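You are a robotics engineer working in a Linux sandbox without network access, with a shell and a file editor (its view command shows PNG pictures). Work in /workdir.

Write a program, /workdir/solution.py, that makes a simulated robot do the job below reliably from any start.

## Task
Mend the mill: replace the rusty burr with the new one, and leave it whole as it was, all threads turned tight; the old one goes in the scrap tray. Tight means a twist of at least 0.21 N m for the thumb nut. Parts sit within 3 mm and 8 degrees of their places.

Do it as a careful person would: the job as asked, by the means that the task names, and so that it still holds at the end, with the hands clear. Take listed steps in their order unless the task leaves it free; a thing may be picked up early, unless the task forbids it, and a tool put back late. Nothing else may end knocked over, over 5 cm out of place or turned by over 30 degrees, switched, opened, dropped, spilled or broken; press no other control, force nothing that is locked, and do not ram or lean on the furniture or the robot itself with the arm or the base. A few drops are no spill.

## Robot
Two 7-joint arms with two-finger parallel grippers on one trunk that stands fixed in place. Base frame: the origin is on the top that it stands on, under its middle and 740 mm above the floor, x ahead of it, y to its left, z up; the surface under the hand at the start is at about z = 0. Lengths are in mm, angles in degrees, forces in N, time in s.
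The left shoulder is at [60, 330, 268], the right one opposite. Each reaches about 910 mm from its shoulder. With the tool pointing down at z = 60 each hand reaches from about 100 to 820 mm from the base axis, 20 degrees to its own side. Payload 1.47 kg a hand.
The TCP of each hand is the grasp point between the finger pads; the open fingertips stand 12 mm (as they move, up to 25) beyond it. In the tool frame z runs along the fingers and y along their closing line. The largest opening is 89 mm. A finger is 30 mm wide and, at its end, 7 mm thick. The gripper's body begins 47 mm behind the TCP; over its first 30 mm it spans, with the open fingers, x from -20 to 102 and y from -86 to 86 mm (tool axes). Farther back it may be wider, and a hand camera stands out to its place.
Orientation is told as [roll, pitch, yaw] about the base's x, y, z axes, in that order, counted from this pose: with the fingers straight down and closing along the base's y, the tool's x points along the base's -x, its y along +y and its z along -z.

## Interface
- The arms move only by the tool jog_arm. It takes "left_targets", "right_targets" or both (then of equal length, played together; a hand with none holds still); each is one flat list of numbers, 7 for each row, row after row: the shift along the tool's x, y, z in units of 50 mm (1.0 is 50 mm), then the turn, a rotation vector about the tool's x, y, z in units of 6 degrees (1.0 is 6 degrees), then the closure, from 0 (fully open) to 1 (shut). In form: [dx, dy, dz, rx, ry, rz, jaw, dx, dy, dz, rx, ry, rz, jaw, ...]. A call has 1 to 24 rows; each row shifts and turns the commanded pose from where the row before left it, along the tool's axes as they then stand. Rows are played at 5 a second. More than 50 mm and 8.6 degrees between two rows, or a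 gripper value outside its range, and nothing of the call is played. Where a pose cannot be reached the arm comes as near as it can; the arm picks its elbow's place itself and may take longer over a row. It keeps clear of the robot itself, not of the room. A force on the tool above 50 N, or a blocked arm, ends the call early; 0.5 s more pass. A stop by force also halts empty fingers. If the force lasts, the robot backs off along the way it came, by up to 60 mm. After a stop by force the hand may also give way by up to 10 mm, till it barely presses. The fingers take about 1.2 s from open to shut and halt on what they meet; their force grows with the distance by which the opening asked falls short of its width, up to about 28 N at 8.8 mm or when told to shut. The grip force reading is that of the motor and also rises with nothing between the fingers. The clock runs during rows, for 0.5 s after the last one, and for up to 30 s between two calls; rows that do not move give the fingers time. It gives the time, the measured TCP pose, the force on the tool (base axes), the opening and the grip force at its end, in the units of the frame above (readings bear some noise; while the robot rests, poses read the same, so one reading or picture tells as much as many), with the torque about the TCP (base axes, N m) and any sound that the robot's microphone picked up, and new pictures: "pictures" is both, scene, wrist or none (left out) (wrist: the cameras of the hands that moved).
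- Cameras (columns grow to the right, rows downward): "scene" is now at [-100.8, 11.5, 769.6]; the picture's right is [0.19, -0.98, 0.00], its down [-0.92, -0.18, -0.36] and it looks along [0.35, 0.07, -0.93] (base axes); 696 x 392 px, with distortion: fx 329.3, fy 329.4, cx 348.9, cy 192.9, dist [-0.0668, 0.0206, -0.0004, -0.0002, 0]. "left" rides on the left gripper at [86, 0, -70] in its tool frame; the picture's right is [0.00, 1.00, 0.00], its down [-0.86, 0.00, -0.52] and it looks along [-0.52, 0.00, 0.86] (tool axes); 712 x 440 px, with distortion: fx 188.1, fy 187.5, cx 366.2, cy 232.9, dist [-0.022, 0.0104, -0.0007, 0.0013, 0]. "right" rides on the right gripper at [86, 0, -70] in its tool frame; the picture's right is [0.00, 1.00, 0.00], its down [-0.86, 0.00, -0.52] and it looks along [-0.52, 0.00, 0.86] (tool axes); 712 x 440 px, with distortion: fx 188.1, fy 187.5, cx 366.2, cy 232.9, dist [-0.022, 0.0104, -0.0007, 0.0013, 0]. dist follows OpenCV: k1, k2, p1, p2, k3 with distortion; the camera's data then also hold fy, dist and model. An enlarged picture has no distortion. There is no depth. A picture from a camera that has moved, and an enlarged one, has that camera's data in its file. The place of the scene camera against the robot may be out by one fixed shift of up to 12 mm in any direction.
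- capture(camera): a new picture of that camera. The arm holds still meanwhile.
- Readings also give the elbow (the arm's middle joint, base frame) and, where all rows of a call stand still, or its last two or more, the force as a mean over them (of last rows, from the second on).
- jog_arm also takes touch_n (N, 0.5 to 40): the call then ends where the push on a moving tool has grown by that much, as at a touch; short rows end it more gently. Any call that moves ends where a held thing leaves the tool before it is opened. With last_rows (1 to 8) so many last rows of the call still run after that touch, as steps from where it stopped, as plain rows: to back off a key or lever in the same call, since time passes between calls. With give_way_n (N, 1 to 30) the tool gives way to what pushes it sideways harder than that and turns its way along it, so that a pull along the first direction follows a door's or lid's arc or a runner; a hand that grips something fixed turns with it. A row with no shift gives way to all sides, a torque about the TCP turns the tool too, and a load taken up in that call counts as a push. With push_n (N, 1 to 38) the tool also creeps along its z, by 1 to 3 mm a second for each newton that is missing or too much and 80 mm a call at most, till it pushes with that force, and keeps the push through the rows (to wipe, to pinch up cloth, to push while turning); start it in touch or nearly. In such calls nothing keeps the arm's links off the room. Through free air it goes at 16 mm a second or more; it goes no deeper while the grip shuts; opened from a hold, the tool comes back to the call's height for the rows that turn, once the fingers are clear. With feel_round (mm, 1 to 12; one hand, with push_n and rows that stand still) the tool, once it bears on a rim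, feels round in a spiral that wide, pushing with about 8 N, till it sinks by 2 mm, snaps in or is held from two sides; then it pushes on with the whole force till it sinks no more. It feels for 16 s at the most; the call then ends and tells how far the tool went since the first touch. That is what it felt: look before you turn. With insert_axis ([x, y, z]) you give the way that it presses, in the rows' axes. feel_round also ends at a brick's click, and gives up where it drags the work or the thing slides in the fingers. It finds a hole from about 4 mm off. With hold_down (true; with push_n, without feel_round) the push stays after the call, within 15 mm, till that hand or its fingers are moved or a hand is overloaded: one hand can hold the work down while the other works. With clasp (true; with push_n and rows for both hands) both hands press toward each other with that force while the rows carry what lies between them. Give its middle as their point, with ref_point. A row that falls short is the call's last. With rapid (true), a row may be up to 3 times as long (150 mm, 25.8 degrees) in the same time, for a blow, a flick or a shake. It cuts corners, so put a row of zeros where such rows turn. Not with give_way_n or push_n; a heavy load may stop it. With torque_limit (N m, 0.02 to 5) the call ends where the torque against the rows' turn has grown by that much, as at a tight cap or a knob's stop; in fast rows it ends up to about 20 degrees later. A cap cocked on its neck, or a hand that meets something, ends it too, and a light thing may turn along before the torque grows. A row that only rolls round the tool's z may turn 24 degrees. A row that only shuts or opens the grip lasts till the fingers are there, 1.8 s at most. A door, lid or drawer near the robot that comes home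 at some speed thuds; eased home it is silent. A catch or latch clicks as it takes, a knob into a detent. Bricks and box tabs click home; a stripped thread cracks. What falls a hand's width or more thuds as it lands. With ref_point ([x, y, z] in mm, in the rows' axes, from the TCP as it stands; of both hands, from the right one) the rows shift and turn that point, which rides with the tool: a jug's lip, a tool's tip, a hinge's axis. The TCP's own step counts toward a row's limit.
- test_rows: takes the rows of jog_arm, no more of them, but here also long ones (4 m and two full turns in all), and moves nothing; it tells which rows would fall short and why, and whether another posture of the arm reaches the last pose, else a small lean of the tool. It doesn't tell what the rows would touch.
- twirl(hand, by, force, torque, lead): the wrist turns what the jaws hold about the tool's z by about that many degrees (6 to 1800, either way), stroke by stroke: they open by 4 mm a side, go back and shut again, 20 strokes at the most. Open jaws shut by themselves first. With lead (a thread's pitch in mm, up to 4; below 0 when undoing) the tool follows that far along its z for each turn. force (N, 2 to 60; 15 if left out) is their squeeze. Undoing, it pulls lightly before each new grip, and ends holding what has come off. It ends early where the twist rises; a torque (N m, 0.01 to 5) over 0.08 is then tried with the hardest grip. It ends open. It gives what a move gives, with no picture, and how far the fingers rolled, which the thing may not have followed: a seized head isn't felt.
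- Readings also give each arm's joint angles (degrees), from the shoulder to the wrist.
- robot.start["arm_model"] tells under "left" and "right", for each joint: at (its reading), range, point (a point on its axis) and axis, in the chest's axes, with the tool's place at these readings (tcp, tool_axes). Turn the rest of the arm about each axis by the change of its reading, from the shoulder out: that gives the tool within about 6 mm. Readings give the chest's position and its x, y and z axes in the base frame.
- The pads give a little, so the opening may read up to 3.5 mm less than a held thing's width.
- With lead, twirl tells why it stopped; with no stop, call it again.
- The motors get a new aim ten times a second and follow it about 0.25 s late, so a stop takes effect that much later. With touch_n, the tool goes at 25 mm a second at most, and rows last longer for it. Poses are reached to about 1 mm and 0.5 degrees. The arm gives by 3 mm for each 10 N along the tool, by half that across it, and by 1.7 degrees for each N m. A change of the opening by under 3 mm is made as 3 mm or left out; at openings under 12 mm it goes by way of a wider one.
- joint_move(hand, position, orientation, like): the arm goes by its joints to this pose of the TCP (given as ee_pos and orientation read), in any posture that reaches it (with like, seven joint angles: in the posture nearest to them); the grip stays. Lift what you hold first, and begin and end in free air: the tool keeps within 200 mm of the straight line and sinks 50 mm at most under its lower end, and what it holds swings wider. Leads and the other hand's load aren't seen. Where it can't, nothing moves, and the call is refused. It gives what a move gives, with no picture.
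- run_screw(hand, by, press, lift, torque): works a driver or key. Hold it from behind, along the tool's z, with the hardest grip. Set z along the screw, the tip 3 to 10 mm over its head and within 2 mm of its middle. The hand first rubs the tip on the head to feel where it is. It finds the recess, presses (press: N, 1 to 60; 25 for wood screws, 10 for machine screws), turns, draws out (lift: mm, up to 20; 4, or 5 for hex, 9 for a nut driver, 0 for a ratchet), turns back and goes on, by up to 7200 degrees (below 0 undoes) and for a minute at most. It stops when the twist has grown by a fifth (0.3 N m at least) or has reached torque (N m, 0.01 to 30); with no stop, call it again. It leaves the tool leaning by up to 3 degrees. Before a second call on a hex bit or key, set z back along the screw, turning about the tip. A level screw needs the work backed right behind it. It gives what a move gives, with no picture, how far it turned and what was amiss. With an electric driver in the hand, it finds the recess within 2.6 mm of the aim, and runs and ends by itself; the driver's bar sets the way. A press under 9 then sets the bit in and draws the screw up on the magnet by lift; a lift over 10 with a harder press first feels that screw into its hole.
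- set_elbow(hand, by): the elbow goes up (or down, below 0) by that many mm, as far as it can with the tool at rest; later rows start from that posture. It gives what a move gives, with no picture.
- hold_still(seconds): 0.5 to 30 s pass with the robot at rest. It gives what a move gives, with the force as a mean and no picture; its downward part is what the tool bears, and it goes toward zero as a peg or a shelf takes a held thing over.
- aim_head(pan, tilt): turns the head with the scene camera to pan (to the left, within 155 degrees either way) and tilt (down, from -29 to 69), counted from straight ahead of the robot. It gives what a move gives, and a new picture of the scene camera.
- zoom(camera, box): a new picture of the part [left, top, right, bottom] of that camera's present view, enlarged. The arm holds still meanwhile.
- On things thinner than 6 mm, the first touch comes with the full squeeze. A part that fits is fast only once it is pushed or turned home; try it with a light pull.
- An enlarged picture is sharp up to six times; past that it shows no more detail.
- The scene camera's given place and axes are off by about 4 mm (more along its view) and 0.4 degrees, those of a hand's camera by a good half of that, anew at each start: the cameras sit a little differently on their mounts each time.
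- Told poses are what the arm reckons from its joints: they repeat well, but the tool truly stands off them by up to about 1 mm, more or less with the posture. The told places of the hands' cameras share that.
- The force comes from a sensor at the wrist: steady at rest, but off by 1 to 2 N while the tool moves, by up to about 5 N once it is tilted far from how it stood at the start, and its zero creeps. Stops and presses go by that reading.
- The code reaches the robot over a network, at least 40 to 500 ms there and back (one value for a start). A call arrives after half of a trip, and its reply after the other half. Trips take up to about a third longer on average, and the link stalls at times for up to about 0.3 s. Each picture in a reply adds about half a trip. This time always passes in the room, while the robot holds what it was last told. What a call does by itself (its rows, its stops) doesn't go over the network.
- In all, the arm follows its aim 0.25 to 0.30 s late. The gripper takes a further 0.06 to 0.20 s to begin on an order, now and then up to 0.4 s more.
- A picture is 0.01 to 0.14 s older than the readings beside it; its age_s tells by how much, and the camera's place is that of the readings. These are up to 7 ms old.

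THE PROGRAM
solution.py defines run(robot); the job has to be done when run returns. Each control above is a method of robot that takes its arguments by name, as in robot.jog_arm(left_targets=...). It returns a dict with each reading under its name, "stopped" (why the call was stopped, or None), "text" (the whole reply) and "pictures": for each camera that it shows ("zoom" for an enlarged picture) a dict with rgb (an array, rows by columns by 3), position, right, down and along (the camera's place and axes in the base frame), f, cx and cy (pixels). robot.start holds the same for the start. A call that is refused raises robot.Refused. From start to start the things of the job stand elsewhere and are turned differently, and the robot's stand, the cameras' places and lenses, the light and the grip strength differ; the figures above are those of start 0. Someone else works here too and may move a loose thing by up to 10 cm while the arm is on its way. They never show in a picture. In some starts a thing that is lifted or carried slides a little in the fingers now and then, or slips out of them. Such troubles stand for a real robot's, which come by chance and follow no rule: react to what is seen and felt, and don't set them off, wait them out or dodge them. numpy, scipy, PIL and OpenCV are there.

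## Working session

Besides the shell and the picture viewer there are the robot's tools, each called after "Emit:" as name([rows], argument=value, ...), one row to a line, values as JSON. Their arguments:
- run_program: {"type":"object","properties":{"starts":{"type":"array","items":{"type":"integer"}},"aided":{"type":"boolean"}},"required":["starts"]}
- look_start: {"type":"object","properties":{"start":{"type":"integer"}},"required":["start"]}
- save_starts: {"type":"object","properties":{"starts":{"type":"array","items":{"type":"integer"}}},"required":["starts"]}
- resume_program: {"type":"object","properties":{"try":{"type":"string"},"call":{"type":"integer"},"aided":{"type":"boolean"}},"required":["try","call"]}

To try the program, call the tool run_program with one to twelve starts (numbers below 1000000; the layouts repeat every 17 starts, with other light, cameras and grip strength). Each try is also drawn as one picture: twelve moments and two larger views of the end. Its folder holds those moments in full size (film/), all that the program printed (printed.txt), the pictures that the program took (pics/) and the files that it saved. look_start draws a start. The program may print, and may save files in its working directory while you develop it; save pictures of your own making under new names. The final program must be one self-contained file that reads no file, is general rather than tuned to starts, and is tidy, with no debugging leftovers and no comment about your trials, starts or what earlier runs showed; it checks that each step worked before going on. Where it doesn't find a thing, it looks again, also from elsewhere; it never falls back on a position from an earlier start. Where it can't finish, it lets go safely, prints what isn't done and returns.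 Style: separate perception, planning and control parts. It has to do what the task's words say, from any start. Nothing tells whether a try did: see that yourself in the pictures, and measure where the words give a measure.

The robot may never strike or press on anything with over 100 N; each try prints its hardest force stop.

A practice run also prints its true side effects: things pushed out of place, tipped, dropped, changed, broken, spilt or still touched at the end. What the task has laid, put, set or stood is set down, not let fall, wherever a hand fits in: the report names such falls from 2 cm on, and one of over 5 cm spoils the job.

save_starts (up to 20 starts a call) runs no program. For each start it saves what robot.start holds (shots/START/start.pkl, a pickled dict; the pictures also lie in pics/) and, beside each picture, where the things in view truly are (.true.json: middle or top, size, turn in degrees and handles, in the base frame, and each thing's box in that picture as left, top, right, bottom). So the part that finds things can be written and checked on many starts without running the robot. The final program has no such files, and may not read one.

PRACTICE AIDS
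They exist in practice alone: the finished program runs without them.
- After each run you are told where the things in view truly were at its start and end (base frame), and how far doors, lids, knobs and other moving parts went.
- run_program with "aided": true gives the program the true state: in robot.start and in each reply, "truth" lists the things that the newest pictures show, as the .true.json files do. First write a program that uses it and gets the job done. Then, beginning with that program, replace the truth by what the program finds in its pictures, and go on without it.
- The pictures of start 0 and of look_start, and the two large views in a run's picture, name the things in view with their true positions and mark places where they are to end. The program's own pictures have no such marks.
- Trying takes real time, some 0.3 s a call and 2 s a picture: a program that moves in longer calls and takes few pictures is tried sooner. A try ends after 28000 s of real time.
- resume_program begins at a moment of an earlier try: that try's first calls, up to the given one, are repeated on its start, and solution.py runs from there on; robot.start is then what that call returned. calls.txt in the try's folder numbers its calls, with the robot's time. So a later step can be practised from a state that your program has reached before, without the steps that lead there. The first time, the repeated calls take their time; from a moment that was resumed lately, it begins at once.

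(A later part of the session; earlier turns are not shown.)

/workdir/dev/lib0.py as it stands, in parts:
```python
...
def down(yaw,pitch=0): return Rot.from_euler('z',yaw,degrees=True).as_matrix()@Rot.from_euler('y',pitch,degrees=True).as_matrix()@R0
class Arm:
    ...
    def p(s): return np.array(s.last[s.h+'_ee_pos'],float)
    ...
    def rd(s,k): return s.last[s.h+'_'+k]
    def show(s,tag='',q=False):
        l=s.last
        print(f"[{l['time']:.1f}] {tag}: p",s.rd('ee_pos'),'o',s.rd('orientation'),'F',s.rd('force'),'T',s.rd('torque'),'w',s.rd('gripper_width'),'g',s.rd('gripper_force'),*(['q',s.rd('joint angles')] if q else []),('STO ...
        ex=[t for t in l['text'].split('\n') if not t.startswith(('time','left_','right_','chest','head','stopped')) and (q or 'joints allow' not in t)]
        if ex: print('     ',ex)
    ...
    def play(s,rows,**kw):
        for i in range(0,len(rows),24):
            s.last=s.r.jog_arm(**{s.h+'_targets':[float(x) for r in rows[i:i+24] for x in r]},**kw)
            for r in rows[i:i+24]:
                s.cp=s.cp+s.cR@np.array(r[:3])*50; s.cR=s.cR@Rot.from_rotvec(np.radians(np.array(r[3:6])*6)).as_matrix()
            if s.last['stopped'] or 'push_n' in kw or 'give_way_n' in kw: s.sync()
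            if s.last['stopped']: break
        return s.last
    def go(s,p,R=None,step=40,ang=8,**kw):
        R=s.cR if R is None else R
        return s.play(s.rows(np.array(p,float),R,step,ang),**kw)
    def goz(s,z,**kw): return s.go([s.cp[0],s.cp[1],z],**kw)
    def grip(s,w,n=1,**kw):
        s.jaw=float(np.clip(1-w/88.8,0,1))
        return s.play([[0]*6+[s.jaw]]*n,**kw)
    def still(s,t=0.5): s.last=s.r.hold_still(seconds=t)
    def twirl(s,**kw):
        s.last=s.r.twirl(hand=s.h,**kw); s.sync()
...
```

```bash
cd /workdir; d=$(ls -d runs/* | tail -1); echo $d; cat $d/printed.txt | cut -c1-200 | sed 's/\.0,/,/g' | paste - - | head -50; tail -1 $d/calls.txt
```

```text
runs/011_start0
[530.9] grip: p [330.8, -0.6, 30.2] o [-0.1, -0.1, -0.2] F [-0.5, -0.9, 0.5] T [0.13, -0.07, 0.02] w 28.8 g 28.1 	[536.2] above: p [211.7, -100.3, 165.2] o [0.1, 0.1, -160.3] F [-0.6, -0.8, -0.2] T [0.13, -0.07, 0.02] w 28.8 g 27.7 q [-5.5, 7.7, 77.7, 125.8, -9.5, 52.9, 97.5] 
      ["left joints allow a turn about the tool's z of: [310, -80.0]"]	    nut [213, -100, 143.0] 17.0 0 crank [212, -148, 116.0] -90.0 11
[539.2] down: p [210.9, -100.5, 146.3] o [0, 0.1, -160.6] F [-4, 1.7, 5.1] T [0.19, 0.02, 0.01] w 28.8 g 28.0 	    nut [212, -100, 124.0] 17.0 0 crank [212, -148, 116.0] -90.0 11
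[541.0] turn: p [212, -99, 145.7] o [-0.3, -0.5, 79.8] F [-2.3, 7.7, 8.6] T [0.28, -0.05, 0.04] w 28.8 g 27.6 	    nut [212, -100, 124.0] -103.0 0 crank [212, -148, 116.0] -90.0 11
[542.7] turn: p [212.6, -100.7, 145.5] o [-0.1, -0.3, -39.9] F [0.4, 1.5, 5.8] T [0.21, -0.12, 0.05] w 28.8 g 27.8 	    nut [212, -100, 123.0] 137.0 0 crank [212, -148, 116.0] -90.0 11
[548.6] regrip: p [212.2, -99.8, 143.2] o [0, 0.2, -160.1] F [-1.2, 0.7, 0.1] T [0.21, -0.09, 0.02] w 28.8 g 27.7 	[550.2] turn: p [211.9, -100.1, 142.8] o [-0.2, 0.2, 79.8] F [-1.9, -0.2, 0.1] T [0.12, -0.28, -0.01] w 28.8 g 28.2 
    nut [212, -100, 123.0] 17.0 0 crank [212, -147, 116.0] -90.0 11	[552.2] turn: p [211.7, -99.8, 142.5] o [0.2, 0, -40.6] F [-2.1, 2.2, 0.6] T [0.09, -0.08, 0.04] w 28.8 g 27.9 
    nut [212, -100, 123.0] -103.0 0 crank [212, -147, 116.0] -91.0 10	[557.2] regrip: p [212, -100.1, 142.7] o [0, 0.3, -160.2] F [-0.8, -0.5, 0.1] T [0.19, -0.1, 0.04] w 28.8 g 27.5 
[559.2] turn: p [211.8, -100.2, 142.4] o [-0.3, -0.1, 79.7] F [-1, -0.2, 0.6] T [0.22, -0.09, 0.02] w 28.8 g 27.0 	    nut [212, -100, 122.0] 137.0 0 crank [212, -147, 116.0] -90.0 10
[561.0] turn: p [211.9, -100.1, 142.0] o [0, -0.1, -40.6] F [-1.6, 3.1, 3.4] T [0.17, -0.05, 0.05] w 28.8 g 27.9 	    nut [212, -100, 122.0] 16.0 0 crank [212, -147, 116.0] -91.0 10
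[566.9] regrip: p [212.2, -99.9, 141.0] o [0, 0.1, -160.1] F [-1.1, -0.1, 0.4] T [0.22, -0.1, 0.03] w 28.8 g 27.3 	[568.5] turn: p [211.8, -100.3, 140.6] o [-0.2, 0.1, 79.7] F [-2.5, -0.3, 0.3] T [0.21, -0.14, 0.05] w 28.8 g 28.6 
    nut [212, -100, 122.0] -104.0 0 crank [212, -147, 116.0] -91.0 10	[570.3] turn: p [211.7, -99.9, 140.2] o [0, -0.2, -40.6] F [-2.7, 2.8, 0.9] T [0.18, -0.1, 0.05] w 28.8 g 27.5 
    nut [212, -100, 121.0] 135.0 0 crank [212, -147, 116.0] -91.0 9	[576.3] regrip: p [211.5, -100.1, 140.5] o [0, 0.2, -160.2] F [-2.4, 0.8, 0.4] T [0.18, -0.11, 0.02] w 28.8 g 28.0 
[577.9] turn: p [211.9, -99.6, 140.1] o [-0.3, 0, 79.5] F [-3.3, 3.1, 0.9] T [0.14, -0.13, 0.04] w 28.8 g 28.2 	    nut [212, -100, 121.0] 15.0 0 crank [211, -147, 117.0] -92.0 8
[579.7] turn: p [212.1, -100.3, 139.5] o [-0.1, -0.2, -40.3] F [-2.7, -0.2, 0.2] T [0.2, -0.09, 0.01] w 28.8 g 27.7 	    nut [212, -100, 121.0] -105.0 0 crank [211, -147, 117.0] -92.0 7
[584.9] regrip: p [212.2, -100, 139.1] o [-0.2, 0.3, -160.2] F [-1.2, 0.3, 0.2] T [0.18, -0.11, 0.02] w 28.8 g 28.0 	[586.6] turn: p [211.8, -100.4, 138.9] o [-0.2, 0.1, 79.8] F [-1.4, -0.3, 0.2] T [0.14, -0.1, 0.02] w 28.8 g 28.3 
    nut [212, -100, 120.0] 135.0 0 crank [211, -147, 118.0] -92.0 6	[588.3] turn: p [211.6, -99.9, 138.5] o [0.1, -0.2, -40.7] F [-2.4, 3.6, 1.1] T [0.2, -0.01, 0.05] w 28.8 g 27.6 
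    nut [212, -100, 120.0] 14.0 0 crank [210, -147, 118.0] -92.0 6	[594.2] regrip: p [212, -99.9, 138.4] o [0, 0.2, -160.1] F [-1.6, 1.2, 0.4] T [0.19, -0.1, 0.03] w 28.8 g 27.7 
[595.9] turn: p [212, -100.3, 138.1] o [-0.3, 0.1, 79.7] F [-2, 0.7, 0.1] T [0.15, -0.2, -0.02] w 28.8 g 27.6 	    nut [212, -100, 120.0] -106.0 0 crank [210, -146, 119.0] -92.0 5
[597.7] turn: p [212, -100.2, 137.7] o [0.1, -0.1, -40.5] F [-2.1, 3.6, 0.6] T [0.14, -0.04, 0.04] w 28.8 g 27.7 	    nut [212, -100, 119.0] 133.0 0 crank [210, -146, 119.0] -92.0 4
[603.7] regrip: p [211.7, -100.3, 137.6] o [0.2, 0.2, -160.1] F [-1.5, 1.1, 0.2] T [0.18, -0.11, 0.0] w 28.8 g 27.5 	[605.1] turn: p [211.6, -99.7, 137.5] o [0.1, 0.2, 175.8] F [-2.1, 3.9, 2.0] T [0.12, -0.12, 0.02] w 28.8 g 27.8 
    nut [212, -100, 119.0] 109.0 0 crank [210, -146, 119.0] -92.0 4	[606.7] turn: p [211.7, -99.6, 137.5] o [0.1, 0.1, 151.7] F [-2.1, 3.6, 0.7] T [0.08, -0.19, 0.03] w 28.8 g 28.3 
    nut [212, -100, 119.0] 85.0 0 crank [210, -146, 120.0] -92.0 3	[608.2] turn: p [211.8, -99.6, 137.4] o [0, -0.1, 127.8] F [-1.9, 3.9, 1.6] T [0.07, -0.05, 0.04] w 28.8 g 27.9 
    nut [212, -100, 119.0] 61.0 0 crank [210, -146, 120.0] -92.0 3	[609.8] turn: p [211.9, -99.6, 137.3] o [-0.1, -0.3, 103.6] F [-2.3, 3.3, 0.8] T [0.17, -0.25, -0.02] w 28.8 g 27.7 
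    nut [212, -100, 119.0] 37.0 0 crank [210, -146, 120.0] -92.0 3	[611.4] turn: p [212, -99.6, 137.2] o [-0.1, -0.2, 79.8] F [-1.5, 4, 0.6] T [0.1, -0.15, 0.04] w 28.8 g 28.0 
    nut [212, -100, 119.0] 13.0 0 crank [210, -146, 120.0] -93.0 3	[612.9] turn: p [212.1, -99.6, 137.2] o [-0.1, -0.3, 55.7] F [-1.6, 3.7, 1.0] T [0.11, -0.14, 0.04] w 28.8 g 27.9 
    nut [212, -100, 119.0] -11.0 0 crank [210, -146, 120.0] -93.0 3	[614.5] turn: p [212.2, -99.8, 137.1] o [0, -0.3, 31.7] F [-1.8, 3.8, 1.0] T [0.12, -0.18, 0.01] w 28.8 g 28.0 
    nut [212, -100, 119.0] -35.0 0 crank [210, -146, 120.0] -93.0 2	[616.1] turn: p [212.2, -99.9, 137.0] o [0, -0.2, 7.9] F [-1.7, 0.2, 0.0] T [0.15, -0.16, 0.01] w 28.8 g 27.9 
    nut [212, -100, 119.0] -59.0 0 crank [210, -146, 120.0] -93.0 2	[617.6] turn: p [212.2, -100, 137.0] o [0, -0.3, -16.1] F [-1.2, 0.5, 0.7] T [0.06, -0.14, 0.0] w 28.8 g 27.9 
    nut [212, -100, 119.0] -83.0 0 crank [210, -145, 120.0] -93.0 2	[619.2] turn: p [212.1, -100, 136.9] o [0, -0.3, -40.1] F [-1.4, -2.8, 0.1] T [0.24, -0.26, 0.0] w 28.8 g 28.2 
    nut [212, -100, 119.0] -107.0 0 crank [210, -145, 120.0] -93.0 2	[624.4] regrip: p [211.7, -100.1, 137.4] o [-0.2, 0.3, -160.2] F [-1.5, 1.6, 0.6] T [0.15, -0.09, 0.02] w 28.8 g 28.0 
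[625.9] turn: p [211.5, -100, 137.2] o [-0.1, 0.3, 175.8] F [-1.9, 2.7, 1.5] T [0.1, -0.15, 0.04] w 28.8 g 28.1 	    nut [212, -100, 119.0] -132.0 0 crank [210, -145, 121.0] -93.0 2
[627.4] turn: p [211.6, -99.9, 137.1] o [-0.2, 0.1, 151.7] F [-2.1, 3.5, 1.2] T [0.13, -0.15, -0.01] w 28.8 g 28.3 	    nut [212, -100, 119.0] -156.0 0 crank [210, -145, 121.0] -93.0 2
[629.0] turn: p [211.7, -99.8, 137.1] o [-0.3, 0, 127.6] F [-2.1, 1.9, 0.2] T [0.12, -0.14, 0.03] w 28.8 g 28.0 	    nut [212, -100, 118.0] -180.0 0 crank [210, -145, 121.0] -93.0 1
[630.5] turn: p [211.9, -99.8, 136.9] o [-0.2, -0.2, 103.8] F [-1.7, 2.5, 0.0] T [0.11, -0.27, 0.02] w 28.8 g 27.7 	    nut [212, -100, 118.0] 156.0 0 crank [210, -145, 121.0] -93.0 1
[632.2] turn: p [211.9, -99.8, 136.9] o [-0.3, -0.2, 79.7] F [-1.7, 2.9, 0.3] T [0.27, -0.09, 0.04] w 28.8 g 27.8 	    nut [212, -100, 118.0] 132.0 0 crank [210, -145, 121.0] -93.0 1
[633.8] turn: p [212, -99.8, 136.8] o [-0.1, -0.3, 56.0] F [-1.4, 3.3, 0.1] T [0.1, -0.11, 0.04] w 28.8 g 28.0 	    nut [212, -100, 118.0] 108.0 0 crank [210, -145, 121.0] -93.0 1
[635.3] turn: p [212.2, -100.1, 136.7] o [-0.1, -0.3, 31.9] F [-1.6, 3.3, 0.3] T [0.07, -0.14, 0.04] w 28.8 g 27.6 	    nut [212, -100, 118.0] 84.0 0 crank [210, -145, 121.0] -93.0 1
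[637.7] turn: p [212.2, -100.2, 136.6] o [-0.1, -0.3, 7.8] F [-1.7, 1.8, -1.1] T [0.03, -0.13, 0.03] w 28.8 g 27.4 	    nut [212, -100, 118.0] 60.0 0 crank [210, -145, 121.0] -93.0 0
[639.3] turn: p [212.2, -100.2, 136.6] o [-0.1, -0.3, -16.3] F [-1.5, -0.8, -2.7] T [0.07, -0.09, 0.04] w 28.8 g 28.5 	    nut [212, -100, 118.0] 36.0 0 crank [210, -145, 121.0] -93.0 0
[641.2] turn: p [212.3, -100.4, 136.5] o [0, -0.1, -40.1] F [-1, -0.7, -2.6] T [-0.01, -0.09, 0.06] w 28.5 g 27.8 	    nut [212, -100, 118.0] 12.0 0 crank [210, -145, 122.0] -93.0 0
[647.6] regrip: p [211.7, -100, 137.3] o [-0.1, 0.2, -160.1] F [-1.8, 1.4, 0.6] T [0.18, -0.12, 0.02] w 28.8 g 28.0 	[648.6] turn: p [211.8, -100.1, 137.2] o [-0.2, 0.1, -163.5] F [-1.6, 0.7, 0.6] T [0.11, -0.14, 0.05] w 28.5 g 28.0 STOP stopped in row 3 (left hand): the torque grew by the amount asked; the commande
    nut [212, -100, 118.0] 9.0 0 crank [210, -145, 121.0] -93.0 0	[649.7] tight: p [211.8, -100.1, 137.2] o [-0.2, 0.2, -164.9] F [-1.1, -0.9, 0.4] T [0.11, -0.1, 0.12] w 28.5 g 27.7 
    nut [212, -100, 118.0] 7.0 0 crank [210, -145, 121.0] -93.0 0	[650.6] tight: p [211.8, -100, 137.2] o [-0.2, 0.1, -166.3] F [-1.1, -0.9, 0.2] T [0.11, -0.1, 0.12] w 28.5 g 27.6 
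    nut [212, -100, 118.0] 6.0 0 crank [210, -145, 121.0] -93.0 0	[651.6] tight: p [211.8, -100, 137.2] o [-0.2, 0.1, -167.7] F [-1.1, -1, 0.3] T [0.13, -0.17, 0.12] w 28.5 g 27.8 
    nut [212, -100, 118.0] 4.0 0 crank [210, -145, 121.0] -93.0 0	[652.6] tight: p [211.8, -100, 137.2] o [-0.2, 0.1, -169.2] F [-1.1, -1.2, 0.4] T [0.13, -0.16, 0.16] w 28.5 g 27.5 
    nut [212, -100, 118.0] 3.0 0 crank [210, -145, 121.0] -93.0 0	[653.5] tight: p [211.8, -100, 137.2] o [-0.2, 0.1, -170.9] F [-1.1, -1.4, 0.6] T [0.17, -0.14, 0.15] w 28.5 g 28.0 
    nut [212, -100, 118.0] 1.0 0 crank [210, -145, 121.0] -93.0 0	[654.5] tight: p [211.8, -100, 137.2] o [-0.2, 0.2, -172.3] F [-0.9, -1, 0.4] T [0.1, -0.15, 0.16] w 28.5 g 27.6 
    nut [212, -100, 118.0] 0.0 0 crank [210, -145, 121.0] -93.0 0	[655.4] tight: p [211.8, -100, 137.2] o [-0.2, 0.2, -173.6] F [-0.7, -1.3, 0.4] T [0.14, -0.1, 0.15] w 28.5 g 28.3 
    nut [212, -100, 118.0] -2.0 0 crank [210, -145, 121.0] -93.0 0	[656.4] tight: p [211.7, -100, 137.2] o [-0.2, 0.2, -175.3] F [-1, -1.2, 0.5] T [0.13, -0.13, 0.14] w 28.5 g 27.5 
420 674.4 s capture
```

```bash
cd /workdir
cat > dev/e8.py <<'EOF'
def run(robot):
    L=Arm(robot,'left')
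    def roll(deg,per=24,dz=0,**kw):
        n=int(np.ceil(abs(deg)/per))
        return L.play([[0,0,dz/n/50,0,0,deg/n/6,L.jaw]]*n,**kw)
    def tr():
        r=robot.capture(camera='left'); t={t['name']:t for t in r['truth']}
        n=t['thumb nut']; c=t['mill crank']
        T=[]
        for i in range(3): L.still(); T.append(L.rd('torque')[2])
        print('yaw',L.rd('orientation')[2],'Tz',T,'nut',n['centre'][2],n['yaw'],'crank',c['centre'][:2],c['yaw'],'collar',t['notched collar']['yaw'],[x for x in L.last['text'].split('\n') if 'sound' in x or 'heard' in x])
    L.grip(0,2)
    for k in range(16):
        roll(10,per=5); ex=[t for t in L.last['text'].split('\n') if not t.startswith(('time','left','right','chest','head'))]; print(ex,end=''); tr()
EOF
cat dev/lib0.py dev/e8.py > solution.py
```

```text
(no output)
```

Emit:
resume_program(try="011_start0", call=420, aided=true)

```text
start 0: the program ran to its end; ended at 748 s after 81 calls; force stops 0; side effects: chakki nut is still touched; picture: runs/012_start0/film.png
truly, at the start (base frame, mm): new burr middle [105.0, -14.0, 20.0], turned -28.0 degrees; brass hopper middle [212.0, -100.0, 68.0], turned -90.0 degrees; notched collar middle [212.0, -100.0, 96.0], turned -90.0 degrees; mill crank middle [212.0, -145.0, 121.0], turned -90.0 degrees; thumb nut middle [212.0, -100.0, 118.0], turned -90.0 degrees; rusty burr middle [212.0, -100.0, 46.0], turned -90.0 degrees; scrap tray top [247.0, 167.0, 4.0], turned 88.0 degrees; leaflet middle [512.0, -68.0, 133.0], turned -92.0 degrees; scrap tray middle [247.0, 167.0, 13.0], turned 88.0 degrees
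truly, at the end (base frame, mm): new burr middle [105.0, -14.0, 20.0], turned -28.0 degrees; brass bush middle [212.0, -100.0, 34.0], turned -103.0 degrees; brass hopper middle [211.0, -101.0, 68.0], turned -90.0 degrees; notched collar middle [212.0, -100.0, 96.0], turned -94.0 degrees; mill crank middle [206.0, -145.0, 121.0], turned -98.0 degrees; thumb nut middle [212.0, -100.0, 118.0], turned -77.0 degrees; rusty burr middle [246.0, 167.0, 24.0], turned -90.0 degrees; scrap tray top [247.0, 167.0, 4.0], turned 88.0 degrees; leaflet middle [512.0, -68.0, 133.0], turned -92.0 degrees; scrap tray middle [247.0, 167.0, 13.0], turned 88.0 degrees
[]yaw 149.3 Tz [0.13, 0.09, 0.11] nut 118.0 -36.0 crank [207.0, -145.0] -96.0 collar -93.0 []
[]yaw 139.0 Tz [0.04, 0.03, 0.09] nut 118.0 -37.0 crank [207.0, -145.0] -96.0 collar -93.0 []
[]yaw 128.9 Tz [0.1, 0.13, 0.03] nut 118.0 -37.0 crank [207.0, -145.0] -96.0 collar -93.0 []
[]yaw 119.1 Tz [0.13, 0.13, 0.11] nut 118.0 -44.0 crank [207.0, -145.0] -97.0 collar -93.0 []
[]yaw 109.3 Tz [0.18, 0.14, 0.13] nut 118.0 -53.0 crank [206.0, -145.0] -97.0 collar -93.0 []
[]yaw 99.2 Tz [0.18, 0.17, 0.12] nut 118.0 -63.0 crank [206.0, -145.0] -98.0 collar -94.0 []
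[]yaw 89.4 Tz [0.23, 0.19, 0.19] nut 118.0 -71.0 crank [206.0, -145.0] -98.0 collar -94.0 []
[]yaw 79.2 Tz [0.21, 0.17, 0.14] nut 118.0 -71.0 crank [206.0, -145.0] -98.0 collar -94.0 []
[]yaw 68.9 Tz [0.09, 0.07, 0.07] nut 118.0 -72.0 crank [206.0, -145.0] -98.0 collar -94.0 []
[]yaw 59.2 Tz [0.26, 0.21, 0.2] nut 118.0 -72.0 crank [206.0, -145.0] -98.0 collar -94.0 []
[]yaw 49.2 Tz [0.21, 0.18, 0.17] nut 118.0 -73.0 crank [206.0, -145.0] -98.0 collar -94.0 []
[]yaw 39.0 Tz [0.16, 0.12, 0.1] nut 118.0 -73.0 crank [206.0, -145.0] -98.0 collar -94.0 []
[]yaw 29.1 Tz [0.25, 0.21, 0.2] nut 118.0 -74.0 crank [206.0, -145.0] -98.0 collar -94.0 []
[]yaw 19.3 Tz [0.23, 0.21, 0.21] nut 118.0 -76.0 crank [206.0, -145.0] -98.0 collar -94.0 []
[]yaw 9.1 Tz [0.14, 0.14, 0.11] nut 118.0 -76.0 crank [206.0, -145.0] -98.0 collar -94.0 []
[]yaw -0.8 Tz [0.21, 0.2, 0.17] nut 118.0 -77.0 crank [206.0, -145.0] -98.0 collar -94.0 []
```

```bash
cd /workdir; cat > dev/e8b.py <<'EOF'
def run(robot):
    L=Arm(robot,'left')
    def roll(deg,per=24,dz=0,**kw):
        n=int(np.ceil(abs(deg)/per))
        return L.play([[0,0,dz/n/50,0,0,deg/n/6,L.jaw]]*n,**kw)
    def tr():
        r=robot.capture(camera='left'); t={t['name']:t for t in r['truth']}
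        n=t['thumb nut']; c=t['mill crank']
        T=[]
        for i in range(2): L.still(); T.append(L.rd('torque')[2])
        print('yaw',L.rd('orientation')[2],'Tz',T,'nut',n['centre'][2],n['yaw'],'crank',c['centre'][:2],c['yaw'],c['tilt'])
    L.grip(0,2)
    for k in range(18):
        roll(-2 if k<3 else -8,per=4); tr()
EOF
cat dev/lib0.py dev/e8b.py > solution.py
```

```text
(no output)
```

Emit:
resume_program(try="006_start0", call=6, aided=true)

```text
start 0: the program ran to its end; ended at 71 s after 73 calls; force stops 0; side effects: chakki nut is still touched; picture: runs/013_start0/film.png
truly, at the start (base frame, mm): new burr middle [105.0, -14.0, 20.0], turned -28.0 degrees; brass hopper middle [212.0, -100.0, 68.0], turned -90.0 degrees; notched collar middle [212.0, -100.0, 96.0], turned -90.0 degrees; mill crank middle [212.0, -145.0, 121.0], turned -90.0 degrees; thumb nut middle [212.0, -100.0, 118.0], turned -90.0 degrees; rusty burr middle [212.0, -100.0, 46.0], turned -90.0 degrees; scrap tray top [247.0, 167.0, 4.0], turned 88.0 degrees; leaflet middle [512.0, -68.0, 133.0], turned -92.0 degrees; scrap tray middle [247.0, 167.0, 13.0], turned 88.0 degrees
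truly, at the end (base frame, mm): new burr middle [105.0, -14.0, 20.0], turned -28.0 degrees; brass bush middle [212.0, -100.0, 74.0], turned -90.0 degrees; brass hopper middle [212.0, -100.0, 68.0], turned -90.0 degrees; notched collar middle [212.0, -100.0, 96.0], turned -89.0 degrees; mill crank middle [213.0, -146.0, 121.0], turned -89.0 degrees; thumb nut middle [212.0, -100.0, 118.0], turned 36.0 degrees; rusty burr middle [212.0, -100.0, 46.0], turned -90.0 degrees; scrap tray top [247.0, 167.0, 4.0], turned 88.0 degrees; leaflet middle [512.0, -68.0, 133.0], turned -92.0 degrees; scrap tray middle [247.0, 167.0, 13.0], turned 88.0 degrees
yaw 2.1 Tz [-0.03, -0.02] nut 118.0 -88.0 crank [212.0, -145.0] -90.0 0
yaw 3.7 Tz [-0.03, -0.03] nut 118.0 -86.0 crank [212.0, -145.0] -90.0 0
yaw 5.8 Tz [-0.03, 0.01] nut 118.0 -84.0 crank [212.0, -145.0] -90.0 0
yaw 13.7 Tz [-0.03, -0.03] nut 118.0 -76.0 crank [212.0, -145.0] -90.0 0
yaw 21.8 Tz [-0.03, -0.03] nut 118.0 -68.0 crank [212.0, -145.0] -90.0 0
yaw 29.8 Tz [-0.03, -0.02] nut 118.0 -60.0 crank [212.0, -145.0] -90.0 0
yaw 37.9 Tz [-0.03, -0.02] nut 118.0 -52.0 crank [212.0, -145.0] -90.0 0
yaw 45.7 Tz [-0.03, -0.02] nut 118.0 -44.0 crank [212.0, -145.0] -90.0 0
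yaw 53.9 Tz [-0.03, 0.0] nut 118.0 -36.0 crank [212.0, -145.0] -90.0 0
yaw 62.0 Tz [-0.03, -0.02] nut 118.0 -28.0 crank [212.0, -145.0] -90.0 0
yaw 70.1 Tz [-0.03, -0.03] nut 118.0 -20.0 crank [212.0, -145.0] -90.0 0
yaw 77.7 Tz [-0.01, -0.02] nut 118.0 -12.0 crank [212.0, -145.0] -89.0 1
yaw 85.9 Tz [-0.01, -0.03] nut 118.0 -4.0 crank [212.0, -145.0] -89.0 1
yaw 94.0 Tz [0.0, 0.0] nut 118.0 4.0 crank [212.0, -145.0] -89.0 1
yaw 101.8 Tz [-0.01, 0.0] nut 118.0 12.0 crank [212.0, -145.0] -89.0 1
yaw 110.1 Tz [-0.01, 0.0] nut 118.0 20.0 crank [212.0, -145.0] -89.0 1
yaw 118.0 Tz [-0.01, 0.01] nut 118.0 28.0 crank [212.0, -146.0] -89.0 1
yaw 126.0 Tz [0.0, 0.01] nut 118.0 36.0 crank [213.0, -146.0] -89.0 1
```

```bash
cd /workdir; cat > dev/e8.py <<'EOF'
def run(robot):
    L=Arm(robot,'left')
    def roll(deg,per=24,dz=0,**kw):
        n=int(np.ceil(abs(deg)/per))
        return L.play([[0,0,dz/n/50,0,0,deg/n/6,L.jaw]]*n,**kw)
    def tr(tag=''):
        r=robot.capture(camera='left'); t={t['name']:t for t in r['truth']}
        n=t['thumb nut']; c=t['mill crank']
        ex=[t for t in L.last['text'].split('\n') if not t.startswith(('time','left','right','chest','head','stopped'))]
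        print(tag,'yaw',L.rd('orientation')[2],'Tz',L.rd('torque')[2],'w',L.rd('gripper_width'),'nut',n['yaw'],'crank',c['centre'][:2],c['yaw'],'collar',t['notched collar']['yaw'],(L.last['stopped'] or '')[:20],ex)
    roll(-40)
    for lim in (0.15,0.2,0.25,0.3,0.3,0.35,0.35,0.4,0.4,0.5,0.5,0.6):
        L.grip(0,2); tr('  grip')
        roll(24,per=2,torque_limit=lim); tr('lim %g'%lim)
        L.grip(38)
        if L.rd('orientation')[2]>0 and L.rd('orientation')[2]<60: roll(-120)
    L.twirl(by=90,force=30,torque=0.5,lead=1); tr('twirl'); print(L.last['stopped'])
    L.goz(180); L.go([212,-100,180],down(-90)); L.grip(40); L.go([206,-160,180]); L.goz(127,step=8); tr('at bar')
    L.grip(0,2); L.show('bar'); tr()
    for i in range(5):
        L.play([[0,0,0,0,0,-2/6,L.jaw]]); 
        L.go(L.cp+[2.1,0,0]); L.show('push'); tr()
    L.grip(40); tr()
EOF
cat dev/lib0.py dev/e8.py > solution.py
```

```text
(no output)
```

Emit:
resume_program(try="011_start0", call=420, aided=true)

```text
start 0: the program ran to its end; ended at 763 s after 88 calls; force stops 0; side effects: none; picture: runs/014_start0/film.png
truly, at the start (base frame, mm): new burr middle [105.0, -14.0, 20.0], turned -28.0 degrees; brass hopper middle [212.0, -100.0, 68.0], turned -90.0 degrees; notched collar middle [212.0, -100.0, 96.0], turned -90.0 degrees; mill crank middle [212.0, -145.0, 121.0], turned -90.0 degrees; thumb nut middle [212.0, -100.0, 118.0], turned -90.0 degrees; rusty burr middle [212.0, -100.0, 46.0], turned -90.0 degrees; scrap tray top [247.0, 167.0, 4.0], turned 88.0 degrees; leaflet middle [512.0, -68.0, 133.0], turned -92.0 degrees; scrap tray middle [247.0, 167.0, 13.0], turned 88.0 degrees
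truly, at the end (base frame, mm): new burr middle [105.0, -14.0, 20.0], turned -28.0 degrees; brass bush middle [212.0, -100.0, 34.0], turned -103.0 degrees; brass hopper middle [211.0, -101.0, 68.0], turned -90.0 degrees; notched collar middle [212.0, -100.0, 96.0], turned -87.0 degrees; mill crank middle [215.0, -145.0, 121.0], turned -85.0 degrees; thumb nut middle [212.0, -100.0, 118.0], turned -63.0 degrees; rusty burr middle [246.0, 167.0, 24.0], turned -90.0 degrees; scrap tray top [247.0, 167.0, 4.0], turned 88.0 degrees; leaflet middle [512.0, -68.0, 133.0], turned -92.0 degrees; scrap tray middle [247.0, 167.0, 13.0], turned 88.0 degrees
45.0] -96.0 collar -93.0 stopped in row 10 (l []
  grip yaw 175.7 Tz 0.03 w 28.0 nut -49.0 crank [207.0, -145.0] -96.0 collar -93.0  []
lim 0.4 yaw 174.1 Tz -0.23 w 28.0 nut -50.0 crank [207.0, -145.0] -96.0 collar -93.0 stopped in row 3 (le []
  grip yaw 174.7 Tz 0.06 w 28.0 nut -50.0 crank [207.0, -145.0] -96.0 collar -93.0  []
lim 0.4 yaw 173.1 Tz -0.26 w 28.0 nut -52.0 crank [207.0, -145.0] -96.0 collar -93.0 stopped in row 3 (le []
  grip yaw 173.7 Tz 0.03 w 28.0 nut -51.0 crank [207.0, -145.0] -96.0 collar -93.0  []
lim 0.5 yaw 163.8 Tz -0.26 w 28.0 nut -60.0 crank [207.0, -145.0] -97.0 collar -93.0 stopped in row 7 (le []
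  grip yaw 164.5 Tz 0.09 w 28.0 nut -60.0 crank [207.0, -145.0] -97.0 collar -93.0  []
lim 0.5 yaw 162.1 Tz -0.22 w 28.0 nut -61.0 crank [207.0, -145.0] -97.0 collar -93.0 stopped in row 3 (le []
  grip yaw 162.5 Tz -0.02 w 28.0 nut -61.0 crank [207.0, -145.0] -97.0 collar -93.0  []
lim 0.6 yaw 138.8 Tz 0.3 w 28.8 nut -72.0 crank [206.0, -145.0] -98.0 collar -94.0  []
twirl yaw 48.3 Tz 0.02 w 43.5 nut -73.0 crank [206.0, -145.0] -98.0 collar -94.0  ['fingers rolled: 90.0', 'strokes: 2']
None
at bar yaw -89.6 Tz 0.02 w 40.8 nut -73.0 crank [206.0, -145.0] -98.0 collar -94.0  []
[752.4] bar: p [204.7, -159.8, 127.3] o [-0.1, -0.2, -91.0] F [-3.2, -1.5, 0.4] T [0.13, -0.06, -0.71] w 17.2 g 28.0 
 yaw -91.0 Tz -0.71 w 17.2 nut -72.0 crank [207.0, -145.0] -97.0 collar -93.0  []
[754.2] push: p [207.3, -160.0, 127.1] o [0.3, -0.3, -89.2] F [-1.6, -1.7, 0.2] T [0.03, -0.07, -0.71] w 16.8 g 27.5 
 yaw -89.2 Tz -0.71 w 16.8 nut -70.0 crank [209.0, -145.0] -94.0 collar -92.0  []
[756.0] push: p [209.7, -159.8, 127.2] o [0.3, -0.3, -87.1] F [-0.9, -2.0, 0.3] T [0.14, -0.1, -0.71] w 16.8 g 28.2 
 yaw -87.1 Tz -0.71 w 16.8 nut -68.0 crank [210.0, -145.0] -92.0 collar -91.0  []
[757.8] push: p [211.7, -159.7, 127.4] o [0.3, -0.3, -85.3] F [-1.2, -1.6, 0.3] T [0.1, -0.12, -0.72] w 16.5 g 28.1 
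 yaw -85.3 Tz -0.72 w 16.5 nut -67.0 crank [212.0, -145.0] -90.0 collar -90.0  []
[759.6] push: p [213.6, -159.9, 127.3] o [0.3, -0.3, -83.3] F [-1.2, -1.6, 0.2] T [0.13, -0.11, -0.75] w 16.5 g 28.7 
 yaw -83.3 Tz -0.75 w 16.5 nut -65.0 crank [213.0, -145.0] -88.0 collar -89.0  []
[761.4] push: p [215.9, -159.7, 127.3] o [0.3, -0.3, -81.1] F [-1.3, -1.3, 0.1] T [0.13, -0.11, -0.71] w 16.5 g 27.8 
 yaw -81.1 Tz -0.71 w 16.5 nut -64.0 crank [215.0, -145.0] -86.0 collar -87.0  []
 yaw -79.6 Tz 0.01 w 39.5 nut -63.0 crank [215.0, -145.0] -85.0 collar -87.0  []
```

```bash
cd /workdir; d=$(ls -d runs/* | tail -1); echo $d; head -26 $d/printed.txt | cut -c1-200
```

```text
runs/014_start0
  grip yaw -161.0 Tz -0.07 w 28.0 nut -28.0 crank [208.0, -145.0] -96.0 collar -93.0  []
lim 0.15 yaw -161.9 Tz -0.27 w 28.0 nut -27.0 crank [208.0, -145.0] -96.0 collar -93.0 stopped in row 2 (le []
  grip yaw -161.3 Tz -0.04 w 28.0 nut -27.0 crank [208.0, -145.0] -96.0 collar -92.0  []
lim 0.2 yaw -162.1 Tz -0.2 w 28.0 nut -27.0 crank [208.0, -145.0] -96.0 collar -92.0 stopped in row 2 (le []
  grip yaw -161.5 Tz 0.06 w 28.0 nut -27.0 crank [208.0, -145.0] -96.0 collar -92.0  []
lim 0.25 yaw -162.3 Tz -0.18 w 28.0 nut -28.0 crank [208.0, -145.0] -96.0 collar -92.0 stopped in row 2 (le []
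  grip yaw -162.1 Tz 0.04 w 28.0 nut -27.0 crank [208.0, -145.0] -95.0 collar -92.0  []
lim 0.3 yaw -165.4 Tz -0.26 w 28.0 nut -30.0 crank [208.0, -145.0] -96.0 collar -92.0 stopped in row 3 (le []
  grip yaw -164.7 Tz 0.02 w 28.0 nut -30.0 crank [208.0, -145.0] -95.0 collar -92.0  []
lim 0.3 yaw -166.5 Tz -0.28 w 28.0 nut -32.0 crank [208.0, -145.0] -95.0 collar -92.0 stopped in row 3 (le []
  grip yaw -166.3 Tz 0.02 w 28.0 nut -32.0 crank [208.0, -145.0] -95.0 collar -92.0  []
lim 0.35 yaw -169.0 Tz -0.23 w 28.0 nut -34.0 crank [208.0, -145.0] -95.0 collar -92.0 stopped in row 3 (le []
  grip yaw -168.3 Tz 0.05 w 28.0 nut -34.0 crank [208.0, -145.0] -95.0 collar -92.0  []
lim 0.35 yaw 175.1 Tz -0.24 w 28.0 nut -49.0 crank [207.0, -145.0] -96.0 collar -93.0 stopped in row 10 (l []
  grip yaw 175.7 Tz 0.03 w 28.0 nut -49.0 crank [207.0, -145.0] -96.0 collar -93.0  []
lim 0.4 yaw 174.1 Tz -0.23 w 28.0 nut -50.0 crank [207.0, -145.0] -96.0 collar -93.0 stopped in row 3 (le []
  grip yaw 174.7 Tz 0.06 w 28.0 nut -50.0 crank [207.0, -145.0] -96.0 collar -93.0  []
lim 0.4 yaw 173.1 Tz -0.26 w 28.0 nut -52.0 crank [207.0, -145.0] -96.0 collar -93.0 stopped in row 3 (le []
  grip yaw 173.7 Tz 0.03 w 28.0 nut -51.0 crank [207.0, -145.0] -96.0 collar -93.0  []
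lim 0.5 yaw 163.8 Tz -0.26 w 28.0 nut -60.0 crank [207.0, -145.0] -97.0 collar -93.0 stopped in row 7 (le []
  grip yaw 164.5 Tz 0.09 w 28.0 nut -60.0 crank [207.0, -145.0] -97.0 collar -93.0  []
lim 0.5 yaw 162.1 Tz -0.22 w 28.0 nut -61.0 crank [207.0, -145.0] -97.0 collar -93.0 stopped in row 3 (le []
  grip yaw 162.5 Tz -0.02 w 28.0 nut -61.0 crank [207.0, -145.0] -97.0 collar -93.0  []
lim 0.6 yaw 138.8 Tz 0.3 w 28.8 nut -72.0 crank [206.0, -145.0] -98.0 collar -94.0  []
twirl yaw 48.3 Tz 0.02 w 43.5 nut -73.0 crank [206.0, -145.0] -98.0 collar -94.0  ['fingers rolled: 90.0', 'strokes: 2']
None
```

```bash
cd /workdir
cat > dev/e9.py <<'EOF'
def run(robot):
    L=Arm(robot,'left')
    M=[212,-100]
    def roll(deg,per=24,dz=0,**kw):
        n=int(np.ceil(abs(deg)/per))
        return L.play([[0,0,dz/n/50,0,0,deg/n/6,L.jaw]]*n,**kw)
    def tr(tag=''):
        r=robot.capture(camera='left'); t={t['name']:t for t in r['truth']}
        n=t['thumb nut']
        ex=[t for t in L.last['text'].split('\n') if not t.startswith(('time','left','right','chest','head','stopped'))]
        print(tag,'yaw',L.rd('orientation')[2],'z',L.p[2],'Fz',L.rd('force')[2],'Tz',L.rd('torque')[2],'w',L.rd('gripper_width'),'nut',n['centre'][2],n['yaw'],(L.last['stopped'] or '')[:20],ex)
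    L.go([330,0,200],down(0)); L.grip(43); L.goz(50); L.goz(30,step=8); L.grip(0,2)
    L.goz(165); L.go(M+[165],down(0)); roll(-200)
    L.goz(155); L.goz(145,step=1.5); tr('down')
    for k in range(8):
        roll(240,dz=0.66); tr('fast')
        L.grip(38); roll(-240); L.grip(0)
    roll(200,dz=0.5);tr('fast'); L.grip(38); roll(-210); L.grip(0)
    for k in range(40):
        roll(5,per=2.5,dz=0.014); tr()
        if abs(L.rd('torque')[2])>0.7: break
EOF
cat dev/lib0.py dev/e9.py > solution.py
```

```text
(no output)
```

Emit:
resume_program(try="008_start0", call=172, aided=true)

```text
start 0: the program ran to its end; ended at 564 s after 136 calls; force stops 0; side effects: chakki nut is still touched; picture: runs/015_start0/film.png
truly, at the start (base frame, mm): new burr middle [105.0, -14.0, 20.0], turned -28.0 degrees; brass hopper middle [212.0, -100.0, 68.0], turned -90.0 degrees; notched collar middle [212.0, -100.0, 96.0], turned -90.0 degrees; mill crank middle [212.0, -145.0, 121.0], turned -90.0 degrees; thumb nut middle [212.0, -100.0, 118.0], turned -90.0 degrees; rusty burr middle [212.0, -100.0, 46.0], turned -90.0 degrees; scrap tray top [247.0, 167.0, 4.0], turned 88.0 degrees; leaflet middle [512.0, -68.0, 133.0], turned -92.0 degrees; scrap tray middle [247.0, 167.0, 13.0], turned 88.0 degrees
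truly, at the end (base frame, mm): new burr middle [105.0, -14.0, 20.0], turned -28.0 degrees; brass bush middle [200.0, 40.0, 8.0], turned -90.0 degrees; brass hopper middle [151.0, -221.0, 24.0], turned -90.0 degrees; notched collar middle [259.0, 40.0, 5.0], turned -89.0 degrees; mill crank middle [330.0, -143.0, 21.0], turned -90.0 degrees; thumb nut middle [212.0, -100.0, 118.0], turned 17.0 degrees; rusty burr middle [246.0, 167.0, 24.0], turned -90.0 degrees; scrap tray top [247.0, 167.0, 4.0], turned 88.0 degrees; leaflet middle [512.0, -68.0, 133.0], turned -92.0 degrees; scrap tray middle [247.0, 167.0, 13.0], turned 88.0 degrees
 Tz 0.04 w 28.8 nut 119.0 -104.0  []
fast yaw 0.0 z 136.5 Fz 0.2 Tz 0.02 w 28.8 nut 118.0 55.0  []
 yaw -155.0 z 136.4 Fz 0.3 Tz 0.05 w 28.8 nut 118.0 50.0  []
 yaw -159.9 z 136.4 Fz 0.7 Tz 0.03 w 28.8 nut 118.0 45.0  []
 yaw -164.7 z 136.4 Fz 0.7 Tz 0.09 w 28.8 nut 118.0 41.0  []
 yaw -169.6 z 136.3 Fz 0.6 Tz 0.16 w 28.8 nut 118.0 36.0  []
 yaw -174.5 z 136.3 Fz 0.3 Tz 0.19 w 28.8 nut 118.0 31.0  []
 yaw -179.3 z 136.3 Fz 0.4 Tz 0.26 w 28.8 nut 118.0 26.0  []
 yaw 175.6 z 136.3 Fz 0.2 Tz 0.31 w 28.8 nut 118.0 21.0  []
 yaw 170.6 z 136.2 Fz 0.3 Tz 0.32 w 28.8 nut 118.0 17.0  []
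 yaw 165.3 z 136.1 Fz 0.3 Tz 0.24 w 28.8 nut 118.0 17.0  []
 yaw 160.4 z 136.1 Fz 0.5 Tz 0.18 w 28.8 nut 118.0 17.0  []
 yaw 155.2 z 136.1 Fz 0.5 Tz 0.1 w 28.5 nut 118.0 17.0  []
 yaw 150.6 z 136.1 Fz 0.3 Tz 0.41 w 28.0 nut 118.0 17.0  []
 yaw 145.7 z 136.1 Fz 0.4 Tz 0.38 w 28.5 nut 118.0 17.0  []
 yaw 140.7 z 136.0 Fz 0.2 Tz 0.34 w 28.8 nut 118.0 17.0  []
 yaw 135.2 z 136.0 Fz 0.2 Tz 0.25 w 28.8 nut 118.0 17.0  []
 yaw 130.4 z 136.0 Fz 0.4 Tz 0.18 w 28.8 nut 118.0 17.0  []
 yaw 125.4 z 136.0 Fz 0.4 Tz 0.13 w 28.5 nut 118.0 17.0  []
 yaw 120.7 z 135.9 Fz 0.4 Tz 0.42 w 28.0 nut 118.0 17.0  []
 yaw 115.6 z 135.9 Fz 0.4 Tz 0.4 w 28.5 nut 118.0 17.0  []
 yaw 110.7 z 135.9 Fz 0.2 Tz 0.33 w 28.8 nut 118.0 17.0  []
 yaw 105.6 z 135.8 Fz 0.2 Tz 0.24 w 28.8 nut 118.0 17.0  []
 yaw 100.2 z 136.1 Fz 0.3 Tz 0.14 w 28.8 nut 118.0 17.0  []
 yaw 95.1 z 136.2 Fz -1.0 Tz 0.09 w 28.5 nut 118.0 17.0  []
 yaw 90.8 z 136.3 Fz -1.2 Tz 0.41 w 28.0 nut 118.0 17.0  []
 yaw 85.7 z 136.4 Fz -1.0 Tz 0.39 w 28.5 nut 118.0 17.0  []
 yaw 80.8 z 136.4 Fz -0.9 Tz 0.32 w 28.8 nut 118.0 17.0  []
 yaw 75.5 z 136.4 Fz -0.9 Tz 0.24 w 28.8 nut 118.0 17.0  []
 yaw 70.1 z 136.4 Fz -1.3 Tz 0.17 w 28.8 nut 118.0 17.0  []
 yaw 65.4 z 136.4 Fz 0.5 Tz 0.15 w 28.5 nut 118.0 17.0  []
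 yaw 60.6 z 136.5 Fz -1.2 Tz 0.42 w 28.0 nut 118.0 17.0  []
 yaw 55.5 z 136.4 Fz -1.2 Tz 0.39 w 28.5 nut 118.0 17.0  []
 yaw 50.3 z 136.4 Fz -0.5 Tz 0.31 w 28.8 nut 118.0 17.0  []
 yaw 45.3 z 136.4 Fz -1.5 Tz 0.27 w 28.8 nut 118.0 17.0  []
 yaw 40.1 z 136.4 Fz -0.7 Tz 0.17 w 28.8 nut 118.0 17.0  []
 yaw 35.3 z 136.3 Fz -0.8 Tz 0.2 w 28.5 nut 118.0 17.0  []
 yaw 30.8 z 136.4 Fz -0.9 Tz 0.41 w 28.0 nut 118.0 17.0  []
 yaw 25.8 z 136.4 Fz -0.9 Tz 0.4 w 28.5 nut 118.0 17.0  []
 yaw 20.6 z 136.3 Fz -1.3 Tz 0.33 w 28.8 nut 118.0 17.0  []
 yaw 15.5 z 136.3 Fz -1.0 Tz 0.25 w 28.8 nut 118.0 17.0  []
 yaw 10.1 z 136.3 Fz -1.7 Tz 0.01 w 28.8 nut 118.0 17.0  []
```

```bash
cd /workdir; d=$(ls -d runs/* | tail -1); echo $d; head -16 $d/printed.txt | cut -c1-200
```

```text
runs/015_start0
down yaw -160.1 z 146.1 Fz 3.2 Tz 0.02 w 28.8 nut 124.0 17.0  []
fast yaw -40.3 z 145.6 Fz 3.3 Tz 0.03 w 28.8 nut 123.0 137.0  []
fast yaw -40.1 z 143.7 Fz 0.3 Tz -0.02 w 28.8 nut 123.0 -103.0  []
fast yaw -40.2 z 142.5 Fz 0.4 Tz 0.04 w 28.8 nut 122.0 17.0  []
fast yaw -40.0 z 141.9 Fz 2.6 Tz 0.01 w 28.8 nut 121.0 136.0  []
fast yaw -40.0 z 140.8 Fz 2.2 Tz -0.01 w 28.8 nut 121.0 -104.0  []
fast yaw -40.2 z 140.1 Fz 0.2 Tz 0.05 w 28.8 nut 120.0 16.0  []
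fast yaw -40.0 z 138.3 Fz 0.2 Tz 0.03 w 28.8 nut 119.0 136.0  []
fast yaw -40.0 z 138.1 Fz 3.0 Tz 0.04 w 28.8 nut 119.0 -104.0  []
fast yaw 0.0 z 136.5 Fz 0.2 Tz 0.02 w 28.8 nut 118.0 55.0  []
 yaw -155.0 z 136.4 Fz 0.3 Tz 0.05 w 28.8 nut 118.0 50.0  []
 yaw -159.9 z 136.4 Fz 0.7 Tz 0.03 w 28.8 nut 118.0 45.0  []
 yaw -164.7 z 136.4 Fz 0.7 Tz 0.09 w 28.8 nut 118.0 41.0  []
 yaw -169.6 z 136.3 Fz 0.6 Tz 0.16 w 28.8 nut 118.0 36.0  []
 yaw -174.5 z 136.3 Fz 0.3 Tz 0.19 w 28.8 nut 118.0 31.0  []
 yaw -179.3 z 136.3 Fz 0.4 Tz 0.26 w 28.8 nut 118.0 26.0  []
```

```bash
cd /workdir
cat > dev/e8b.py <<'EOF'
def run(robot):
    L=Arm(robot,'left')
    def roll(deg,per=24,dz=0,**kw):
        n=int(np.ceil(abs(deg)/per))
        return L.play([[0,0,dz/n/50,0,0,deg/n/6,L.jaw]]*n,**kw)
    def tr():
        r=robot.capture(camera='left'); t={t['name']:t for t in r['truth']}
        n=t['thumb nut']; c=t['mill crank']
        print(L.rd('orientation')[2],'Tz',L.rd('torque')[2],'w',L.rd('gripper_width'),'nut',n['yaw'],'crank',c['yaw'],c['tilt'])
    L.grip(0,2)
    for k in range(5):
        roll(5,per=2.5); tr()
    L.grip(38); L.grip(0); roll(-200); tr(); roll(120); tr()
    for k in range(22):
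        roll(5,per=2.5); tr()
EOF
cat dev/lib0.py dev/e8b.py > solution.py
```

```text
(no output)
```

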